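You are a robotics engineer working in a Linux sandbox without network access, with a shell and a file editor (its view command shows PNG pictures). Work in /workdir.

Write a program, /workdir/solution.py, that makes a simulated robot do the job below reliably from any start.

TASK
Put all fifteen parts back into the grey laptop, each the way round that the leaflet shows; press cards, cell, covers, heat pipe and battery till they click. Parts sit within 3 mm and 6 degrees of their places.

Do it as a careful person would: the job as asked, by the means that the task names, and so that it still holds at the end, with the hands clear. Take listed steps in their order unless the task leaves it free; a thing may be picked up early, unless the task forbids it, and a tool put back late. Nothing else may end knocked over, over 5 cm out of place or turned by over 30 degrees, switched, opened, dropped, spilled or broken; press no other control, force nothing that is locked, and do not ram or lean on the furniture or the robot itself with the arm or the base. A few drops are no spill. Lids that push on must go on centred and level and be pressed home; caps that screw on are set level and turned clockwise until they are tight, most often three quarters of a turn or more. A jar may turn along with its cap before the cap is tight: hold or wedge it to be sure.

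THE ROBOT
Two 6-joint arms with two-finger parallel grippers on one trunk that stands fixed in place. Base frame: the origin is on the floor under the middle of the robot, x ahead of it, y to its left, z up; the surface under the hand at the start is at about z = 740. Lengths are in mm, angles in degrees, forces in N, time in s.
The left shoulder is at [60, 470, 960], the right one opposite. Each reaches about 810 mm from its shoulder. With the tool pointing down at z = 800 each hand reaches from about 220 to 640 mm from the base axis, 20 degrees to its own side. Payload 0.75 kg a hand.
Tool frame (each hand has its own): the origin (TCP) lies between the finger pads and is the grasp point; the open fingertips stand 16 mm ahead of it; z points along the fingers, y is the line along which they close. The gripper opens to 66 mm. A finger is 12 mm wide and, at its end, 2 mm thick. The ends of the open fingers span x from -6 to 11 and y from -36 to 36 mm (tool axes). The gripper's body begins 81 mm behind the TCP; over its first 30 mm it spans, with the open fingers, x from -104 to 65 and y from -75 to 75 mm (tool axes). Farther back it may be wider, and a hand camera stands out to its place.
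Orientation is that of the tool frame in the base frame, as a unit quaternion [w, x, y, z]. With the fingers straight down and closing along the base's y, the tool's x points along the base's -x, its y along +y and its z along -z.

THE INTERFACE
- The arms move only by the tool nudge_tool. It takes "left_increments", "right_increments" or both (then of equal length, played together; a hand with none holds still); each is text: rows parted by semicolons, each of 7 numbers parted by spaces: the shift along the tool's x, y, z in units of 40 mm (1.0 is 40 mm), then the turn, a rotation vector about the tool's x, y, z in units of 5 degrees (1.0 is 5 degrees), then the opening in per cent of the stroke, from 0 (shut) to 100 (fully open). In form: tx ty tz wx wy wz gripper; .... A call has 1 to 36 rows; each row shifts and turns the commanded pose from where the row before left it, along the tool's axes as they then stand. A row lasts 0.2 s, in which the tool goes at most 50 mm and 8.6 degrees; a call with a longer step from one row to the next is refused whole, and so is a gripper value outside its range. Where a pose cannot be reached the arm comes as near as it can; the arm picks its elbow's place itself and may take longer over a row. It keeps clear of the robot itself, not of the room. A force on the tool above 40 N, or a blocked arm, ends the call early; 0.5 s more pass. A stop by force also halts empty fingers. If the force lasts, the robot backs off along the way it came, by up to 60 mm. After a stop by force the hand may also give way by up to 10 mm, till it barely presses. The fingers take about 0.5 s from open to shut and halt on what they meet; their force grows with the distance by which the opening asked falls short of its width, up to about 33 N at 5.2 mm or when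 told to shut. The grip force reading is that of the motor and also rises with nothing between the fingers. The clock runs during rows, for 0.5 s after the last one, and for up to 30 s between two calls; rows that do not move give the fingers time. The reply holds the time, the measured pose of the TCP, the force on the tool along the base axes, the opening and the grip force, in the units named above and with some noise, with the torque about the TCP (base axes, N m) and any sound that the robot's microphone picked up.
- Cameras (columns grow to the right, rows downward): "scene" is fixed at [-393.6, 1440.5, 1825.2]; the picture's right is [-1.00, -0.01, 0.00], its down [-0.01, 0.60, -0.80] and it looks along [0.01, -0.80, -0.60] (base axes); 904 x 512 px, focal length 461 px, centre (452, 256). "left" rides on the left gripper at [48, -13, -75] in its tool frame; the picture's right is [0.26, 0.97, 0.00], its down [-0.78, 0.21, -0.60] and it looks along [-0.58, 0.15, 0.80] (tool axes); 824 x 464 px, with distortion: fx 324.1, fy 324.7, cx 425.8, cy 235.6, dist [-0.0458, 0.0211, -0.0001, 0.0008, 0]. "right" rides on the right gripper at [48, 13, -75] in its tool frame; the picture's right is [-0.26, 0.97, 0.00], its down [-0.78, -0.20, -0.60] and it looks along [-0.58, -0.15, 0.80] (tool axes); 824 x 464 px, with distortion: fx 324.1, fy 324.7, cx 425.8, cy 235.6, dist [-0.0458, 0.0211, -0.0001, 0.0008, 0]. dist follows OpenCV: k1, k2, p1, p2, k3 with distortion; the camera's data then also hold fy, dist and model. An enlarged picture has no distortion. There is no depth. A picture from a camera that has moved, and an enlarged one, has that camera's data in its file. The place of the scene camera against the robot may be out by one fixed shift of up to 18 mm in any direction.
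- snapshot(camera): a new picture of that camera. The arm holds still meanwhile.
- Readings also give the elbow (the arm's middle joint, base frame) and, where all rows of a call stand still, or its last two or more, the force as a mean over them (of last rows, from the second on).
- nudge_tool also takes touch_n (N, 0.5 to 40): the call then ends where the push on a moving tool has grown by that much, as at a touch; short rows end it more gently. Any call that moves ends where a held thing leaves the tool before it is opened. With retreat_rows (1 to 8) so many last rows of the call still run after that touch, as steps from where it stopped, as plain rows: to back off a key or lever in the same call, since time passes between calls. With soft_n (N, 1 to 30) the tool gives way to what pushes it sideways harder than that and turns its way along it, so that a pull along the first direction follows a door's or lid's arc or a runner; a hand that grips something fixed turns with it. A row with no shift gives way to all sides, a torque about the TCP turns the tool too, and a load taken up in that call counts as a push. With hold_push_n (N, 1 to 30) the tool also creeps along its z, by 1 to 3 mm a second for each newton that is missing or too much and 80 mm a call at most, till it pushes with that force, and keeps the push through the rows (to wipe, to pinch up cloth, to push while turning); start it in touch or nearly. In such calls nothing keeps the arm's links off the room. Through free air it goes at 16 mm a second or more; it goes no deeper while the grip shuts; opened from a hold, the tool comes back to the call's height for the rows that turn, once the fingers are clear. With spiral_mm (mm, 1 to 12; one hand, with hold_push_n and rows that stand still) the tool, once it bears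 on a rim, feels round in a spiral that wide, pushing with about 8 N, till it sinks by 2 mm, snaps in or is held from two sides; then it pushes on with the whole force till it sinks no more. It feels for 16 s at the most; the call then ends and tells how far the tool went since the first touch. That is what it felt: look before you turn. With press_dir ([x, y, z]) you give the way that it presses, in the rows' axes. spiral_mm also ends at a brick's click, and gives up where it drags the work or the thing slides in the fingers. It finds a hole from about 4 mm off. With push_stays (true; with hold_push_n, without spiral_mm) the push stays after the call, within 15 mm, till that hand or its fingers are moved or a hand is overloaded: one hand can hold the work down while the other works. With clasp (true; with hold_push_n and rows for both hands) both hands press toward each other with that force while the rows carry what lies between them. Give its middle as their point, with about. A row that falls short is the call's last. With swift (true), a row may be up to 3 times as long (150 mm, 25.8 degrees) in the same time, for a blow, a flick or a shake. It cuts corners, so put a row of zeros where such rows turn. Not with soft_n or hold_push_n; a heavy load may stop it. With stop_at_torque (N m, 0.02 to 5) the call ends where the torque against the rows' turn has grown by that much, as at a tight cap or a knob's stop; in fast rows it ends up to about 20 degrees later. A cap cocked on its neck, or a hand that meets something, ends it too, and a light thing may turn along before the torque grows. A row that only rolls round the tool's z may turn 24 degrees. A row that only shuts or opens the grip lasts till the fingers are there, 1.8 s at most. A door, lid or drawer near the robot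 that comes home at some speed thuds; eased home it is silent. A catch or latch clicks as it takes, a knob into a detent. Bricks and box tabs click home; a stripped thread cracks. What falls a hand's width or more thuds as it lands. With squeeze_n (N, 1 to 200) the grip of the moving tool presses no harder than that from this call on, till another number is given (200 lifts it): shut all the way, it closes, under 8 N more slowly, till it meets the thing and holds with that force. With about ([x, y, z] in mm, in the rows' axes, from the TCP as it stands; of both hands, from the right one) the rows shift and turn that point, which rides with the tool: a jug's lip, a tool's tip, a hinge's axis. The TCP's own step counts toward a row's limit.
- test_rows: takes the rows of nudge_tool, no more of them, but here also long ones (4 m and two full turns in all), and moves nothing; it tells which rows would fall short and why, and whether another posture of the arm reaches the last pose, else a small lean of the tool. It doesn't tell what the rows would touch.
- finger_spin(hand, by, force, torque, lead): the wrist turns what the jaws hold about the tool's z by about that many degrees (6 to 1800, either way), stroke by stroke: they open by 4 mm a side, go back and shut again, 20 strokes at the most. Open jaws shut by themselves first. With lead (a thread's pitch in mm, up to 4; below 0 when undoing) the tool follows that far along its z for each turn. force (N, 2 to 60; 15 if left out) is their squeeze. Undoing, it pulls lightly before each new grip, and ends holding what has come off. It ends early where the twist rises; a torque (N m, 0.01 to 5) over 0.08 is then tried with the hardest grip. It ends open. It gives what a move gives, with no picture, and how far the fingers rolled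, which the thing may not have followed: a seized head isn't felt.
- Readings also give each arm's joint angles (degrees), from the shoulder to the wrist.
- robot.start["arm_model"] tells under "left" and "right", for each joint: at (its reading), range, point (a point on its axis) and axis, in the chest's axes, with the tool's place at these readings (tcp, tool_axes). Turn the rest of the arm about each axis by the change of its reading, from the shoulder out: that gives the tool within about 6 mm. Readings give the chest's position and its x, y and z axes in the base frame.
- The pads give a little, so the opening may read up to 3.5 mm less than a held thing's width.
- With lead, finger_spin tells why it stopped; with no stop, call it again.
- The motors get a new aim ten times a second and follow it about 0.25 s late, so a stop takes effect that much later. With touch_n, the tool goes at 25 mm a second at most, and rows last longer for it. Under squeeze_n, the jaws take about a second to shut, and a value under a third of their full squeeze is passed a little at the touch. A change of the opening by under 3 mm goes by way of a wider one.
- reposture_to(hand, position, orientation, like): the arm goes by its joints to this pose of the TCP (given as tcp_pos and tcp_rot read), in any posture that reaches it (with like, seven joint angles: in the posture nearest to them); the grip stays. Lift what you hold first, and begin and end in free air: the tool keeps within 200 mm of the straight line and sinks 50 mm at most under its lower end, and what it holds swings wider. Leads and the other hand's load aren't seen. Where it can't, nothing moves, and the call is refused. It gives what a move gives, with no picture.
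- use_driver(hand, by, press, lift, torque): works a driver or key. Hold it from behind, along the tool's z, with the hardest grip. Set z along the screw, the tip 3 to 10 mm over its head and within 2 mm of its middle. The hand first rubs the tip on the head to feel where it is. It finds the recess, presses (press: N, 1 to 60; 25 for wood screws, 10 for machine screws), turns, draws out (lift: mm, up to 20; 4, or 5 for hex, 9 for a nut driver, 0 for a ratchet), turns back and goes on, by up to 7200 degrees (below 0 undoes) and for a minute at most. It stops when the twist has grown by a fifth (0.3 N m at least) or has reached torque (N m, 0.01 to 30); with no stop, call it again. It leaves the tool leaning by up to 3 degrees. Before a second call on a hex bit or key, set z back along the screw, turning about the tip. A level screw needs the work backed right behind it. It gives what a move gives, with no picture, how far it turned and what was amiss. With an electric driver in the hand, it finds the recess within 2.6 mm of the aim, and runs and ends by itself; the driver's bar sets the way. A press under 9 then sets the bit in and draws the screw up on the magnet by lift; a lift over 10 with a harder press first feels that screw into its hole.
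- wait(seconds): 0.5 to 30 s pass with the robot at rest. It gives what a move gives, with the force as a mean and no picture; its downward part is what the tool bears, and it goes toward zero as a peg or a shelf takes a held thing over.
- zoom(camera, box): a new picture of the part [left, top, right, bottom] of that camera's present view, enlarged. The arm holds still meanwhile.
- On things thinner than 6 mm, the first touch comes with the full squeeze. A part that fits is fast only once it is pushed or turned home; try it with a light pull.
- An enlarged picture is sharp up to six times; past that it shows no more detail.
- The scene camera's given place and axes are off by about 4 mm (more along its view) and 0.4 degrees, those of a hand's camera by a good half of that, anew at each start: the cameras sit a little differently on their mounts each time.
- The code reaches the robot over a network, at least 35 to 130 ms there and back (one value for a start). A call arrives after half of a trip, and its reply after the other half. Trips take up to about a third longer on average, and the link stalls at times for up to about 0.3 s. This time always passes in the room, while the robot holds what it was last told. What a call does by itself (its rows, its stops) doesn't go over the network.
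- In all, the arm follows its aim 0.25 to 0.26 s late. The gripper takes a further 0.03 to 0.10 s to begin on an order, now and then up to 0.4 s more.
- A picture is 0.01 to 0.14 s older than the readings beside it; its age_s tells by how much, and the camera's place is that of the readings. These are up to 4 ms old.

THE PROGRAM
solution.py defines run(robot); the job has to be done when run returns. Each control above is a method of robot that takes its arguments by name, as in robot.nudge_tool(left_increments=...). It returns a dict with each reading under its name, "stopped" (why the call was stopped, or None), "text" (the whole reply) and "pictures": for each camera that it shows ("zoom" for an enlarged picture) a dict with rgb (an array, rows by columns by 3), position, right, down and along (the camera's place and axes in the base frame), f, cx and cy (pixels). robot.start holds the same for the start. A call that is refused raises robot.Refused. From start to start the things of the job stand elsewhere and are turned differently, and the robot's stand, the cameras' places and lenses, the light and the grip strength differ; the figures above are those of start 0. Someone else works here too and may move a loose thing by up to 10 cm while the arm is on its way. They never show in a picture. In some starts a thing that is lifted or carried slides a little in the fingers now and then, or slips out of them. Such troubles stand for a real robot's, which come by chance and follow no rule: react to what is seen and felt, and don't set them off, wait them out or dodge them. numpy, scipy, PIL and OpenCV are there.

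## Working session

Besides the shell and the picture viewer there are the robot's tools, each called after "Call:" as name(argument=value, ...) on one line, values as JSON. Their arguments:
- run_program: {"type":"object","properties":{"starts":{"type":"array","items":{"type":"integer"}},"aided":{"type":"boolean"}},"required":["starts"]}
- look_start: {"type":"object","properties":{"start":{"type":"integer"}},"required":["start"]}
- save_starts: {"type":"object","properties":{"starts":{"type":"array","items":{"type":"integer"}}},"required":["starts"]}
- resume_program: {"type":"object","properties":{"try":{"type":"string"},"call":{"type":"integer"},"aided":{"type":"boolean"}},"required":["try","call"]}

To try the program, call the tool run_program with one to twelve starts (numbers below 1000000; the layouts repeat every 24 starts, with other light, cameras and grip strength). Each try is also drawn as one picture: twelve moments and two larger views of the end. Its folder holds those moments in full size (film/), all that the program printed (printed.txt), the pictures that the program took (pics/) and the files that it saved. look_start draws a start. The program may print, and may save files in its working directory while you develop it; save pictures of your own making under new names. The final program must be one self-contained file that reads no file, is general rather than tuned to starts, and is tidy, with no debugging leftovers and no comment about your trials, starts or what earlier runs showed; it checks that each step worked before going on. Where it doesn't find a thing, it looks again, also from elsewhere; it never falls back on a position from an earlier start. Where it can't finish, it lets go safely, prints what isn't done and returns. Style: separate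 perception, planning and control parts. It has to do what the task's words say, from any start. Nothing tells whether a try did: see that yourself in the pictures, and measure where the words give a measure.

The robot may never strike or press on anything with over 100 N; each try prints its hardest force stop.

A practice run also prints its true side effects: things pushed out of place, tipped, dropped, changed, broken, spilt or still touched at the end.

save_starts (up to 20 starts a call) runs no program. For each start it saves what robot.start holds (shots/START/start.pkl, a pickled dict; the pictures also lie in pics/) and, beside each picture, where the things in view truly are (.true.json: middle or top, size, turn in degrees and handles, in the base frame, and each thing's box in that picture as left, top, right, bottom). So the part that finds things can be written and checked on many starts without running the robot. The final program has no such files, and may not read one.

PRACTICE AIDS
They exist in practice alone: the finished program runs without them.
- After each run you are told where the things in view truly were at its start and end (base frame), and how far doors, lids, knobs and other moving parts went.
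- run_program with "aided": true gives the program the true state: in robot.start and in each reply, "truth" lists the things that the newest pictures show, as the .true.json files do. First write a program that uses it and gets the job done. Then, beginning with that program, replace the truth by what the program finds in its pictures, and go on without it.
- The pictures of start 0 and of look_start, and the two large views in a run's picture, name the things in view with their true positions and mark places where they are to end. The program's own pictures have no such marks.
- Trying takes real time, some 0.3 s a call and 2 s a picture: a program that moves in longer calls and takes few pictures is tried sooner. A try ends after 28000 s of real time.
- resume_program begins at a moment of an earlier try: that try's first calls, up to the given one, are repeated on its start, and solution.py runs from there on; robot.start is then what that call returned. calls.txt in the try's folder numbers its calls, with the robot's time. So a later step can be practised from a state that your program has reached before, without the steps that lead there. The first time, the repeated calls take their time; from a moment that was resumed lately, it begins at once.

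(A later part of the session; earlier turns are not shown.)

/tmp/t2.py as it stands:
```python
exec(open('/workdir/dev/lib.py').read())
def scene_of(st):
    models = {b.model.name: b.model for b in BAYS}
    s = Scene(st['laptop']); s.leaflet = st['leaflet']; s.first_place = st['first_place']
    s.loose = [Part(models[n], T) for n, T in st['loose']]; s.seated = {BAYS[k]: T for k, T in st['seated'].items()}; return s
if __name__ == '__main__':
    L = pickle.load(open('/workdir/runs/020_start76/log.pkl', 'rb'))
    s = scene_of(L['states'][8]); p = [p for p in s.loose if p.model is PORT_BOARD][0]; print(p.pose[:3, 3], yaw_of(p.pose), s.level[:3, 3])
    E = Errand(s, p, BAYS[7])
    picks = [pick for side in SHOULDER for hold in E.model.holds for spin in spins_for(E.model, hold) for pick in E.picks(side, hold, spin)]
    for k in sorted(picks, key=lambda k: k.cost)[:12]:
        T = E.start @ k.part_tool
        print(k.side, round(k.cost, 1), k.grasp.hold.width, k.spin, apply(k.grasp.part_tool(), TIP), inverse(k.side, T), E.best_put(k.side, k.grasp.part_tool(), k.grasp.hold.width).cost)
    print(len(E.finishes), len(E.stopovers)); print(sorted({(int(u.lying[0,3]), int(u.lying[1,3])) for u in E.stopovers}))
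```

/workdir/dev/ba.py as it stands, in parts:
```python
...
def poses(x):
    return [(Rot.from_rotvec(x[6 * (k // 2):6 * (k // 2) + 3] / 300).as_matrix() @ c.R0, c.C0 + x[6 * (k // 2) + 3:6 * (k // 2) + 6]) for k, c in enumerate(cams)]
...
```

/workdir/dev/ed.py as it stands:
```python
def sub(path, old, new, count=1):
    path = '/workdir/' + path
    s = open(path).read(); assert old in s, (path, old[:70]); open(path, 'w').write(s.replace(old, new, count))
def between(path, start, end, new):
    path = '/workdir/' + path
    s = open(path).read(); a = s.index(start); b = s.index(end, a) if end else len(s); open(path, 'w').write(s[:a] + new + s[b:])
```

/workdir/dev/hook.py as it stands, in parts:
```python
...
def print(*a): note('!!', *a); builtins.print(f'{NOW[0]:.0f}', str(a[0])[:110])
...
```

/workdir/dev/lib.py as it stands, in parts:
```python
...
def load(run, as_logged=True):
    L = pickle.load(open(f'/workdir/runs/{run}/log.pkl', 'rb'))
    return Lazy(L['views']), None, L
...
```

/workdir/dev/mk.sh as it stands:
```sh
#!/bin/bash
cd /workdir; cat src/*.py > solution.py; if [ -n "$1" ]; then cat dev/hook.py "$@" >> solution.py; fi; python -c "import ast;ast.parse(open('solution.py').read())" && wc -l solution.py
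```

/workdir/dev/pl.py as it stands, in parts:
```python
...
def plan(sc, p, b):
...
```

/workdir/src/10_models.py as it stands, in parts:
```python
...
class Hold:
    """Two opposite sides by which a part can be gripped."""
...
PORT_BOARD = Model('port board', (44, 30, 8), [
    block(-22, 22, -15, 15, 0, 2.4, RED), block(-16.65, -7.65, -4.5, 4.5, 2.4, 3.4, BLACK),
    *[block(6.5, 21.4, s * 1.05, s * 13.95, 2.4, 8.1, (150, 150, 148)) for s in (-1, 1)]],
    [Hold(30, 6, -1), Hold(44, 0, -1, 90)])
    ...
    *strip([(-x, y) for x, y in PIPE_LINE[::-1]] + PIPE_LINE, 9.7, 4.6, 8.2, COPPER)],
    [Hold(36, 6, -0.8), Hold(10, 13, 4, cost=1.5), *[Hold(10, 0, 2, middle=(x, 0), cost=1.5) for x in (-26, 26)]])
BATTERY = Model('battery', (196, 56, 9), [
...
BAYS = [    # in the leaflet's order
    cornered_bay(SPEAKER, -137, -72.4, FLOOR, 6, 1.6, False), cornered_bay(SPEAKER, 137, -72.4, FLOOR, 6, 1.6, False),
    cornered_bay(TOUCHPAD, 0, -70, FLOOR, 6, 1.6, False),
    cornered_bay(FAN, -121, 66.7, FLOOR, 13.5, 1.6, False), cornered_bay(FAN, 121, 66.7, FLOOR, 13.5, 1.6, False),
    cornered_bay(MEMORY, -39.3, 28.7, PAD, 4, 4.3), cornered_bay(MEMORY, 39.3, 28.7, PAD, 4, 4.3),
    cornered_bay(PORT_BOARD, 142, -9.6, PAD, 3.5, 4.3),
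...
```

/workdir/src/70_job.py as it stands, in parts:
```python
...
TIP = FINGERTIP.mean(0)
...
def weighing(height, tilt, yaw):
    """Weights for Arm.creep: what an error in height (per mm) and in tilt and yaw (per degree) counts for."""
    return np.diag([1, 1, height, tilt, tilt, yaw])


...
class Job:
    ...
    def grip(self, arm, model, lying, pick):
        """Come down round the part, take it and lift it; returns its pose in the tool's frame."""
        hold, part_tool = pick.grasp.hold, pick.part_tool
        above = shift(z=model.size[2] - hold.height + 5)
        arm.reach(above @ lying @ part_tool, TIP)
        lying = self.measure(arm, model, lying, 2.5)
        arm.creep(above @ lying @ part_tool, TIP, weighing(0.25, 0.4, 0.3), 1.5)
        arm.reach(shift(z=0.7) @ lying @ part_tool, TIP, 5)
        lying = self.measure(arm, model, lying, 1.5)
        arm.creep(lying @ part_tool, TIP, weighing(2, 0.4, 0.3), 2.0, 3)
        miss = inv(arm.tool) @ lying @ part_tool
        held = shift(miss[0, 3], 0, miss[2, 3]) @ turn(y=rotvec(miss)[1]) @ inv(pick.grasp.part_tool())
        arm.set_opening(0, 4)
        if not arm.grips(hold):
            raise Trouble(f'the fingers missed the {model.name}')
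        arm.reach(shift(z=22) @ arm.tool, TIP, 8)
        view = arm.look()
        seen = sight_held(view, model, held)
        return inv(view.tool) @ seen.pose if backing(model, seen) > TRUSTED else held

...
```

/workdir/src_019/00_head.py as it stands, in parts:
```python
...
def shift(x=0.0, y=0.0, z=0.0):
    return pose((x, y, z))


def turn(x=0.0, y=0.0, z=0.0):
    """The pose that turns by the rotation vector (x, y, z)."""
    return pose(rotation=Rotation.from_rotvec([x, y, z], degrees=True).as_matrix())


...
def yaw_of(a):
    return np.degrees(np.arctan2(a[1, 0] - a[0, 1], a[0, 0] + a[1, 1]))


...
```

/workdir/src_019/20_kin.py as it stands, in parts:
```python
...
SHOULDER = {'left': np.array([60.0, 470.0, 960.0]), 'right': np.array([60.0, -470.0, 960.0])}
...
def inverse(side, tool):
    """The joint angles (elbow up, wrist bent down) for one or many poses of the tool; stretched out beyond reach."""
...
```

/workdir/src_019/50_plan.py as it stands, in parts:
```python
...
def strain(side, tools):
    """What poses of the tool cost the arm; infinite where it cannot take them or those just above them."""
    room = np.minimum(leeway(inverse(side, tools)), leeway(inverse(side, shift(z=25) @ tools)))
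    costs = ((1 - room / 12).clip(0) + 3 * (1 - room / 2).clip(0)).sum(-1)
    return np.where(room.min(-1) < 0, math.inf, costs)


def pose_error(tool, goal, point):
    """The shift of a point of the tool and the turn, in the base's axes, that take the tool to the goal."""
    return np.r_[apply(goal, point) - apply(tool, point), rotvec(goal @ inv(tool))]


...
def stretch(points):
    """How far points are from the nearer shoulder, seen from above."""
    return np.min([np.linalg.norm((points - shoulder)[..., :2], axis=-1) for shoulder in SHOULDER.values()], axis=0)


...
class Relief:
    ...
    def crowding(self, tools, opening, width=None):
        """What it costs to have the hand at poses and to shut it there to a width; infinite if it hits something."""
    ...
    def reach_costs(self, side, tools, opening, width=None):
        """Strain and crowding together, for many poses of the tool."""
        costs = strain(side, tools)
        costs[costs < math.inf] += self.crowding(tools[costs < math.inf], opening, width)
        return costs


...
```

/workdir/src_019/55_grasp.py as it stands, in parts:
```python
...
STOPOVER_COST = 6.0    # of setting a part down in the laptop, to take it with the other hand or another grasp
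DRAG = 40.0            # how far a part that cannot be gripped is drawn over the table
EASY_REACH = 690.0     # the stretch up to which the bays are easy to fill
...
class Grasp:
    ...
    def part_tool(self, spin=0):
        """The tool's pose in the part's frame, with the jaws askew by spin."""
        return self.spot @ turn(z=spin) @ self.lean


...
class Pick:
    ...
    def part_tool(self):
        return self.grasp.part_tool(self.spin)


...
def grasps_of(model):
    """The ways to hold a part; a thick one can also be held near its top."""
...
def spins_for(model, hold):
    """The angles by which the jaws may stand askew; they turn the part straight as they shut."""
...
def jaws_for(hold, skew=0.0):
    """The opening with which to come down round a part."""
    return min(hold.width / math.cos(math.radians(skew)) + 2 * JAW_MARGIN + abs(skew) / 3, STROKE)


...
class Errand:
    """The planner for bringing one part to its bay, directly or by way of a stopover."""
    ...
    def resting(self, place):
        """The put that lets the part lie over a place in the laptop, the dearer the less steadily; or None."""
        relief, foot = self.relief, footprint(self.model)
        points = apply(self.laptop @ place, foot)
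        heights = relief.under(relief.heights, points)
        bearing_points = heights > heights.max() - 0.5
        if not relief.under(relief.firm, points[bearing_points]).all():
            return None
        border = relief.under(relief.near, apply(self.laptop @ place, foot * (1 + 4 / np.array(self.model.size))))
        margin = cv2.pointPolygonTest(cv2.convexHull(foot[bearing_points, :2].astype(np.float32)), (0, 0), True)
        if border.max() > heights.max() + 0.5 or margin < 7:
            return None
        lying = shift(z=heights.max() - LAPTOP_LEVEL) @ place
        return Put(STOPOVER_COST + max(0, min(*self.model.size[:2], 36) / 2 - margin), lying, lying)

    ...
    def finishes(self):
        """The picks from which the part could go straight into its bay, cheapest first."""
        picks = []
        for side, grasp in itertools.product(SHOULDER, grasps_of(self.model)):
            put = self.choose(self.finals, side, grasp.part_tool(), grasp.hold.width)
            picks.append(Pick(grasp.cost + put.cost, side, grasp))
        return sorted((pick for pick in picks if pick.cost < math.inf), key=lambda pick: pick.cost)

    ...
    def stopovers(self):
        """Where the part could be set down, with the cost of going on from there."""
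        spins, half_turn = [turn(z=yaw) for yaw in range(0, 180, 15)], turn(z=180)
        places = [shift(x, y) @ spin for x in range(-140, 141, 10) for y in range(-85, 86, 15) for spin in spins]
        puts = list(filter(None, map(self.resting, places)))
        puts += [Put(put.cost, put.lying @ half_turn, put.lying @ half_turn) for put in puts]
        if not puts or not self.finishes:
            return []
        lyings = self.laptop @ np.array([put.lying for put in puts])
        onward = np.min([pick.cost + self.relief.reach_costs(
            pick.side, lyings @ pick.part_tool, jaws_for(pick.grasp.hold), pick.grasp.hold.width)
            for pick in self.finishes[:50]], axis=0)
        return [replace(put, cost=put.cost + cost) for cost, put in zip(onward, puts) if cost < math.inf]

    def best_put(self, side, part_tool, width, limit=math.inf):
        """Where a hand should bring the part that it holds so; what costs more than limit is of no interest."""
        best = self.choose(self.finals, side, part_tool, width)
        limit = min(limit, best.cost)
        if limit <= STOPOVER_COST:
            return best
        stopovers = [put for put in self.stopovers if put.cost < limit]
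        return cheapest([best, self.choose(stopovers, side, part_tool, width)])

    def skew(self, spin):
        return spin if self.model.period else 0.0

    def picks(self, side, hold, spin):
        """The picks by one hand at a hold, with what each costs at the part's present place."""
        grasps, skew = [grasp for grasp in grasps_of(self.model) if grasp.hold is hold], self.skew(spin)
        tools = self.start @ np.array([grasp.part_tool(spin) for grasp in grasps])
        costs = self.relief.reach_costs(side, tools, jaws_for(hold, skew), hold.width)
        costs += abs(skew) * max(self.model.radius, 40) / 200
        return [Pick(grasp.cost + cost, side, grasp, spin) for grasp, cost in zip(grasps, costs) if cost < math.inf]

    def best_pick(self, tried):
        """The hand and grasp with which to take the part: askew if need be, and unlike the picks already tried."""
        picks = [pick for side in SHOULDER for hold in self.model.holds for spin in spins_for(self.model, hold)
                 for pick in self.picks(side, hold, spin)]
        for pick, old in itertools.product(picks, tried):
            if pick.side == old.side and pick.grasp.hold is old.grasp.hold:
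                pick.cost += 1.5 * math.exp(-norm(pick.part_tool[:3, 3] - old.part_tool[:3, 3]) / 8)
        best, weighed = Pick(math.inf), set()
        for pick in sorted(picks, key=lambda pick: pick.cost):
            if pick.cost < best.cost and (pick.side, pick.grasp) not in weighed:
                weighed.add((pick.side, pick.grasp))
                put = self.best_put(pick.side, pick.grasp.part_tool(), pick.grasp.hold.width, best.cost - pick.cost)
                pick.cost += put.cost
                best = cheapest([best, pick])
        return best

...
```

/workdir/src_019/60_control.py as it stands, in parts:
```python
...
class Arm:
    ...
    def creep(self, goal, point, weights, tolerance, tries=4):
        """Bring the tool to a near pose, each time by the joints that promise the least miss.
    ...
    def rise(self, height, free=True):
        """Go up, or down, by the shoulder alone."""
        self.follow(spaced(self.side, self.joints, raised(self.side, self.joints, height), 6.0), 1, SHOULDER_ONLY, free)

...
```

```bash
cd /workdir && cat > /tmp/t4.py <<'EOF'
exec(open('/tmp/t2.py').read().split("if __name__")[0])
L = pickle.load(open('/workdir/runs/020_start76/log.pkl', 'rb'))
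s = scene_of(L['states'][8]); p = [p for p in s.loose if p.model is PORT_BOARD][0]
E = Errand(s, p, BAYS[7])
picks = [pick for side in SHOULDER for hold in E.model.holds for spin in spins_for(E.model, hold) for pick in E.picks(side, hold, spin)]
k = min(picks, key=lambda k: k.cost)
for u in E.stopovers + E.finals[:1]:
    T = E.laptop @ u.standing @ k.grasp.part_tool()
    print(u.lying[:3, 3], round(yaw_of(u.lying)), round(u.cost, 1), inverse('right', T).round(), strain('right', T[None]), E.relief.crowding(T[None], 47))
spins = [turn(z=yaw) for yaw in range(0, 180, 15)]
places = [shift(x, y) @ spin for x in range(-140, 141, 10) for y in range(-85, 86, 15) for spin in spins]
puts = list(filter(None, map(E.resting, places))); print(len(puts), sorted({(int(u.lying[0,3]), int(u.lying[1,3]), round(yaw_of(u.lying))) for u in puts if u.lying[0,3] > -20 and u.lying[1,3] < 40}))
EOF
python /tmp/t4.py | cut -c1-900
```

```text
[ 10.   -85.     0.11] 0 14.0 [  60.   75.   27.  -36.   63. -107.] [inf] [2.36]
[  0.   -85.     0.11] -75 13.5 [ 59.  82.  11. -28. 113. -51.] [inf] [inf]
[  0.   -85.     0.11] -30 12.2 [ 62.  82.  11. -37.  89. -86.] [inf] [2.36]
[  0.   -85.     0.11] -15 12.1 [ 62.  82.  11. -37.  79. -98.] [inf] [2.36]
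[ 10.   -85.     0.11] -75 12.4 [ 59.  82.  11. -28. 112. -51.] [inf] [inf]
[ 10.   -85.     0.11] -30 12.1 [ 62.  82.  11. -37.  89. -86.] [inf] [2.36]
[ 10.   -85.     0.11] -15 12.1 [ 62.  82.  11. -37.  79. -98.] [inf] [2.36]
[ 70.  -85.    2.4] -105 24.4 [ 52.  81.  11. -16. 121. -27.] [inf] [2.36]
[ 70.  -70.    2.4] -30 17.0 [ 58.  82.  11. -38.  86. -89.] [inf] [3.36]
[ 70.  -55.    2.4] -75 23.9 [ 54.  82.  11. -30. 110. -55.] [inf] [inf]
[110.   50.    6.9] -75 15.6 [ 46.  81.  11. -33. 106. -63.] [inf] [1.78]
[110.   50.    6.9] -60 15.5 [ 47.  81.  11. -36.  98. -75.] [inf] [1.48]
[110.   50.    6.9] -45 15.9 [ 48.  81.  11. -37.  90. -86.] [inf] [1.48]
[110.   50.    6.9] -30 16.3 [ 47.  81.  11. -37.  80. -98.] [inf] [1.48]
[110.   65.    6.9] -60 11.9 [ 46.  81.  11. -36.  98. -75.] [inf] [1.78]
[110.   65.    6.9] -45 10.7 [ 47.  81.  11. -37.  89. -87.] [inf] [1.78]
[120.   50.    6.9] -75 14.2 [ 45.  81.  11. -33. 106. -63.] [inf] [2.36]
[120.   50.    6.9] -60 14.3 [ 47.  81.  11. -36.  98. -75.] [inf] [1.78]
[120.   50.    6.9] -45 15.1 [ 47.  81.  11. -37.  89. -87.] [inf] [1.78]
[120.   50.    6.9] -30 14.5 [ 47.  81.  11. -37.  80. -99.] [inf] [1.48]
[120.   65.    6.9] -75 12.4 [ 45.  81.  11. -33. 106. -64.] [inf] [1.68]
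[120.   65.    6.9] -60 10.8 [ 46.  81.  11. -36.  98. -76.] [inf] [1.48]
[120.   65.    6.9] -45 10.2 [ 46.  81.  11. -38.  89. -87.] [inf] [1.48]
[120.   80.    6.9] -60 15.1 [ 45.  81.  11. -36.  97. -77.] [inf] [1.78]
[130.   50.    6.9] -90 18.7 [ 43.  81.  11. -29. 113. -52.] [inf] [1.78]
[130.   50.    6.9] -75 13.8 [ 45.  81.  11. -33. 106. -64.] [inf] [2.36]
[130.   50.    6.9] -60 14.1 [ 46.  81.  11. -36.  98. -76.] [inf] [2.36]
[130.   50.    6.9] -45 14.6 [ 46.  81.  11. -37.  89. -87.] [inf] [2.36]
[130.   50.    6.9] -30 14.0 [ 46.  82.  11. -37.  79. -99.] [inf] [1.78]
[130.   65.    6.9] -75 10.6 [ 44.  81.  11. -33. 105. -65.] [inf] [1.68]
[130.   65.    6.9] -60 10.5 [ 45.  81.  11. -36.  97. -76.] [inf] [1.78]
[130.   65.    6.9] -45 10.0 [ 46.  81.  11. -38.  88. -88.] [inf] [1.78]
[130.   65.    6.9] -30 11.7 [  45.   81.   11.  -37.   79. -100.] [inf] [1.78]
[130.   80.    6.9] -60 13.1 [ 44.  81.  11. -36.  97. -77.] [inf] [1.78]
[130.   80.    6.9] -45 14.4 [ 45.  81.  11. -38.  88. -89.] [inf] [1.48]
[140.   50.    6.9] -90 17.3 [ 43.  81.  11. -29. 112. -52.] [inf] [1.78]
[140.   50.    6.9] -75 16.5 [ 44.  81.  11. -33. 105. -64.] [inf] [1.78]
[140.   65.    6.9] -75 17.0 [ 44.  81.  11. -34. 105. -65.] [inf] [1.68]
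[140.   80.    6.9] -75 26.6 [ 43.  81.  11. -34. 105. -66.] [inf] [1.48]
[142.    -9.6    1.95] 0 0.0 [  46.   56.   66.  -44.   40. -103.] [0.05] [inf]
306 [(-10, -85, 30), (-10, -85, 75), (-10, -85, 90), (0, -85, 0), (0, -85, 15), (0, -85, 30), (0, -85, 75), (0, -85, 90), (0, -85, 105), (0, -85, 150), (0, -85, 165), (10, -85, 0), (10, -85, 15), (10, -85, 30), (10, -85, 75), (10, -85, 90), (10, -85, 105), (10, -85, 150), (10, -85, 165), (20, -85, 75), (20, -85, 90), (70, -85, 75), (70, -70, 30), (70, -70, 150), (70, -55, 105)]
```

```bash
cd /workdir && cat > /tmp/e3.py <<'EOF'
exec(open('/workdir/dev/ed.py').read())
sub('src/10_models.py', "[Hold(36, 6, -0.8), Hold(10, 13, 4, cost=1.5), *[Hold(10, 0, 2, middle=(x, 0), cost=1.5) for x in (-26, 26)]])",
    "[Hold(36, 6, -0.8), Hold(10, 24, 3.2, cost=1)])")
J='src/70_job.py'
sub(J, '''        arm.creep(lying @ part_tool, TIP, weighing(2, 0.4, 0.3), 2.0, 3)
''', '''        arm.creep(lying @ part_tool, TIP, weighing(2, 0.4, 0.3), 2.0, 3)
        if (sink := pose_error(arm.tool, lying @ part_tool, TIP)[2]) < -1.3:
            arm.rise(sink, free=False)
''')
P='src/55_grasp.py'
sub(P, '''        return [replace(put, cost=put.cost + cost) for cost, put in zip(onward, puts) if cost < math.inf]
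''', '''        onward = np.minimum(onward, DETOUR_COST + stretch(lyings[:, :3, 3]) / 50)
        return [replace(put, cost=put.cost + cost) for cost, put in zip(onward, puts)]
''')
sub(P, '''DRAG = 40.0 ''', '''DETOUR_COST = 18.0     # of going on from there if it takes a further stopover
DRAG = 40.0 ''')
EOF
python /tmp/e3.py && python /tmp/t2.py | cut -c1-200 && export OMP_NUM_THREADS=1 && python dev/pl.py $(seq 0 23) > /tmp/pl_new2.txt; diff <(sed 's/ [0-9]*s$//' /tmp/pl_new.txt) <(sed 's/ [0-9]*s$//' /tmp/pl_new2.txt) | cut -c1-250; grep -o '[0-9]*s$' /tmp/pl_new2.txt | tr '\n' ' '
```

```text
[ 743.42 -312.43  751.19] -82.48349093561478 [570.75  60.58 751.3 ]
right 2.2 44 0 [0.   3.97 2.04] [  14.23   63.86   49.11   -8.18   29.98 -167.57] 40.50257704264814
right 2.9 44 0 [0.   4.1  1.87] [  14.14   65.47   44.66   -6.58   35.23 -169.18] 40.7416261152681
right 4.4 44 12 [0.   3.97 2.04] [ 11.5   63.95  48.93   9.7   30.25 165.23] 40.50257704264814
right 5.3 44 12 [0.   4.1  1.87] [ 11.61  65.56  44.47   7.82  35.48 167.13] 40.7416261152681
right 5.5 44 -12 [0.   3.97 2.04] [  16.85   65.82   45.06  -22.33   35.66 -144.32] 40.50257704264814
right 8.3 44 24 [0.   3.97 2.04] [  8.89  66.11  44.46  23.24  36.41 142.64] 40.50257704264814
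89 612
[(-140, 50), (-140, 65), (-140, 80), (-130, 50), (-130, 65), (-130, 80), (-120, 50), (-120, 65), (-120, 80), (-110, 50), (-110, 65), (-110, 80), (-90, -70), (-80, -70), (-70, -85), (-70, -70), (-70, 8
4c4
<    fan l35w54 | wire l35/T5 | pipe r35w10/T5
---
>    fan l35w54 | wire l35/T5 | pipe r38w10/T5
8c8
<    spea r32w62 | fan l32w54s-12 | fan r14/T15(10) | wire l35/T5 | pipe r38w10/T5(8)
---
>    spea r32w62 | fan l32w54s-12 | fan r14/T15(10) | wire l35/T5 | pipe r38w10/T5
20c20
<    spea l27s-12 | fan l27w54 | fan r14w54 | wire l35/T5 | pipe r35w10/T5
---
>    spea l27s-12 | fan l27w54 | fan r14w54 | wire l35/T5 | pipe r38w10/T5
7s 10s 11s 9s 12s 10s 7s 8s 8s 10s 10s 8s 8s 9s 8s 7s 9s 11s 9s 10s 7s 11s 9s 10s 
```

```bash
cd /workdir && cat > /tmp/t5.py <<'EOF'
exec(open('/workdir/dev/pl.py').read().split("if __name__")[0])
exec(open('/tmp/t2.py').read().split("if __name__")[0].split('\n',1)[1])
L = pickle.load(open('/workdir/runs/020_start76/log.pkl', 'rb'))
for dx,dy in ((0,0),(3,0),(-3,-3),(0,5)):
    s = scene_of(L['states'][8]); p = [p for p in s.loose if p.model is PORT_BOARD][0]; s.laptop = shift(dx,dy) @ s.laptop
    t=time.time(); print(plan(s, p, BAYS[7]), round(time.time()-t))
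EOF
python /tmp/t5.py; sed -n 9,10p /tmp/pl_new2.txt
```

```text
port r38w44(43)>130,65,45>DRAGr[635 -69]DRAGr[595 -69]DRAGr[555 -69]r27s-24(19) 4
port r38w44(43)>130,65,45>DRAGr[638 -69]DRAGr[598 -69]DRAGr[558 -69]r27s-24(19) 4
port r38w44(42)>120,65,45>DRAGr[632 -62]DRAGr[594 -76]DRAGr[554 -76]r21s-24(16) 4
port r38w44(43)>130,65,45>DRAGr[635 -64]DRAGr[595 -64]DRAGr[555 -64]r27s-24(19) 4
4 [597  30] haul l [-25.  28.] at [-113. -116.    1.] pitch 14 cost 0.6
   spea l35s-24 | fan l27w54 | fan r27/T25(15) | memo r27(16)>80,-70,0>l32/T5 | memo r27/T30(19) | port r38w44(12)>80,-70,0>r27 | wire l32s12/T10(10) | shie r27(14)>0,-70,180>l32/T5 | pipe l27w10/T25(15) 12s
```

```bash
cd /workdir && cat > /tmp/e4.py <<'EOF'
exec(open('/workdir/dev/ed.py').read())
P='src/55_grasp.py'
sub(P, '''DETOUR_COST = 18.0     # of going on from there if it takes a further stopover
''', '')
between(P, "        onward = np.min([pick.cost + self.relief.reach_costs(", "    def best_put(", '''        onward = np.min([pick.cost + self.taking(pick.side, lyings @ pick.grasp.part_tool(spin), pick.grasp.hold, spin)
                         for pick in self.finishes[:50] for spin in spins_for(self.model, pick.grasp.hold)], axis=0)
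        return [replace(put, cost=put.cost + cost) for cost, put in zip(onward, puts) if cost < math.inf]

''')
between(P, "    def picks(self, side, hold, spin):", "    def best_pick(", '''    def taking(self, side, tools, hold, spin):
        """What it costs to take the part by a hold with the tool at these poses."""
        costs = self.relief.reach_costs(side, tools, jaws_for(hold, self.skew(spin)), hold.width)
        return costs + abs(self.skew(spin)) * max(self.model.radius, 40) / 200

    def picks(self, side, hold, spin):
        """The picks by one hand at a hold, with what each costs at the part's present place."""
        grasps = [grasp for grasp in grasps_of(self.model) if grasp.hold is hold]
        costs = self.taking(side, self.start @ np.array([grasp.part_tool(spin) for grasp in grasps]), hold, spin)
        return [Pick(grasp.cost + cost, side, grasp, spin) for grasp, cost in zip(grasps, costs) if cost < math.inf]

''')
EOF
python /tmp/e4.py; python /tmp/t5.py; sed -i 's|foot \* (1 + 4 / np.array|foot * (1 + 3 / np.array|' src/55_grasp.py; python /tmp/t5.py;  export OMP_NUM_THREADS=1 && python dev/pl.py $(seq 0 23) > /tmp/pl_new3.txt; diff <(sed 's/ [0-9]*s$//' /tmp/pl_new2.txt) <(sed 's/ [0-9]*s$//' /tmp/pl_new3.txt) | cut -c1-250; grep -o '[0-9]*s$' /tmp/pl_new3.txt | tr '\n' ' '
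```

```text
port r38w44(25)>10,-85,15>r38s-12(12) 3
port r38w44(27)>70,-70,30>r27s-24(9) 2
port r38w44(22)>10,-85,15>r35s-12(9) 2
port r38w44(27)>70,-70,30>r32s-24(9) 2
port r38w44(12)>80,-70,0>r27 3
port r38w44(12)>80,-70,0>r27 2
port r38w44(12)>80,-70,0>r27 3
port r38w44(12)>80,-70,0>r27 2
9s 14s 28s 14s 17s 22s 11s 12s 13s 13s 12s 9s 10s 13s 16s 9s 10s 27s 13s 13s 9s 11s 13s 12s 
```

```bash
cd /workdir && dev/mk.sh && python dev/lint.py | tail -3 && dev/mk.sh /dev/null
```

```text
1933 solution.py
unused {'run', 'BLUE'}
unknown attrs set()
long lines []
2062 solution.py
```

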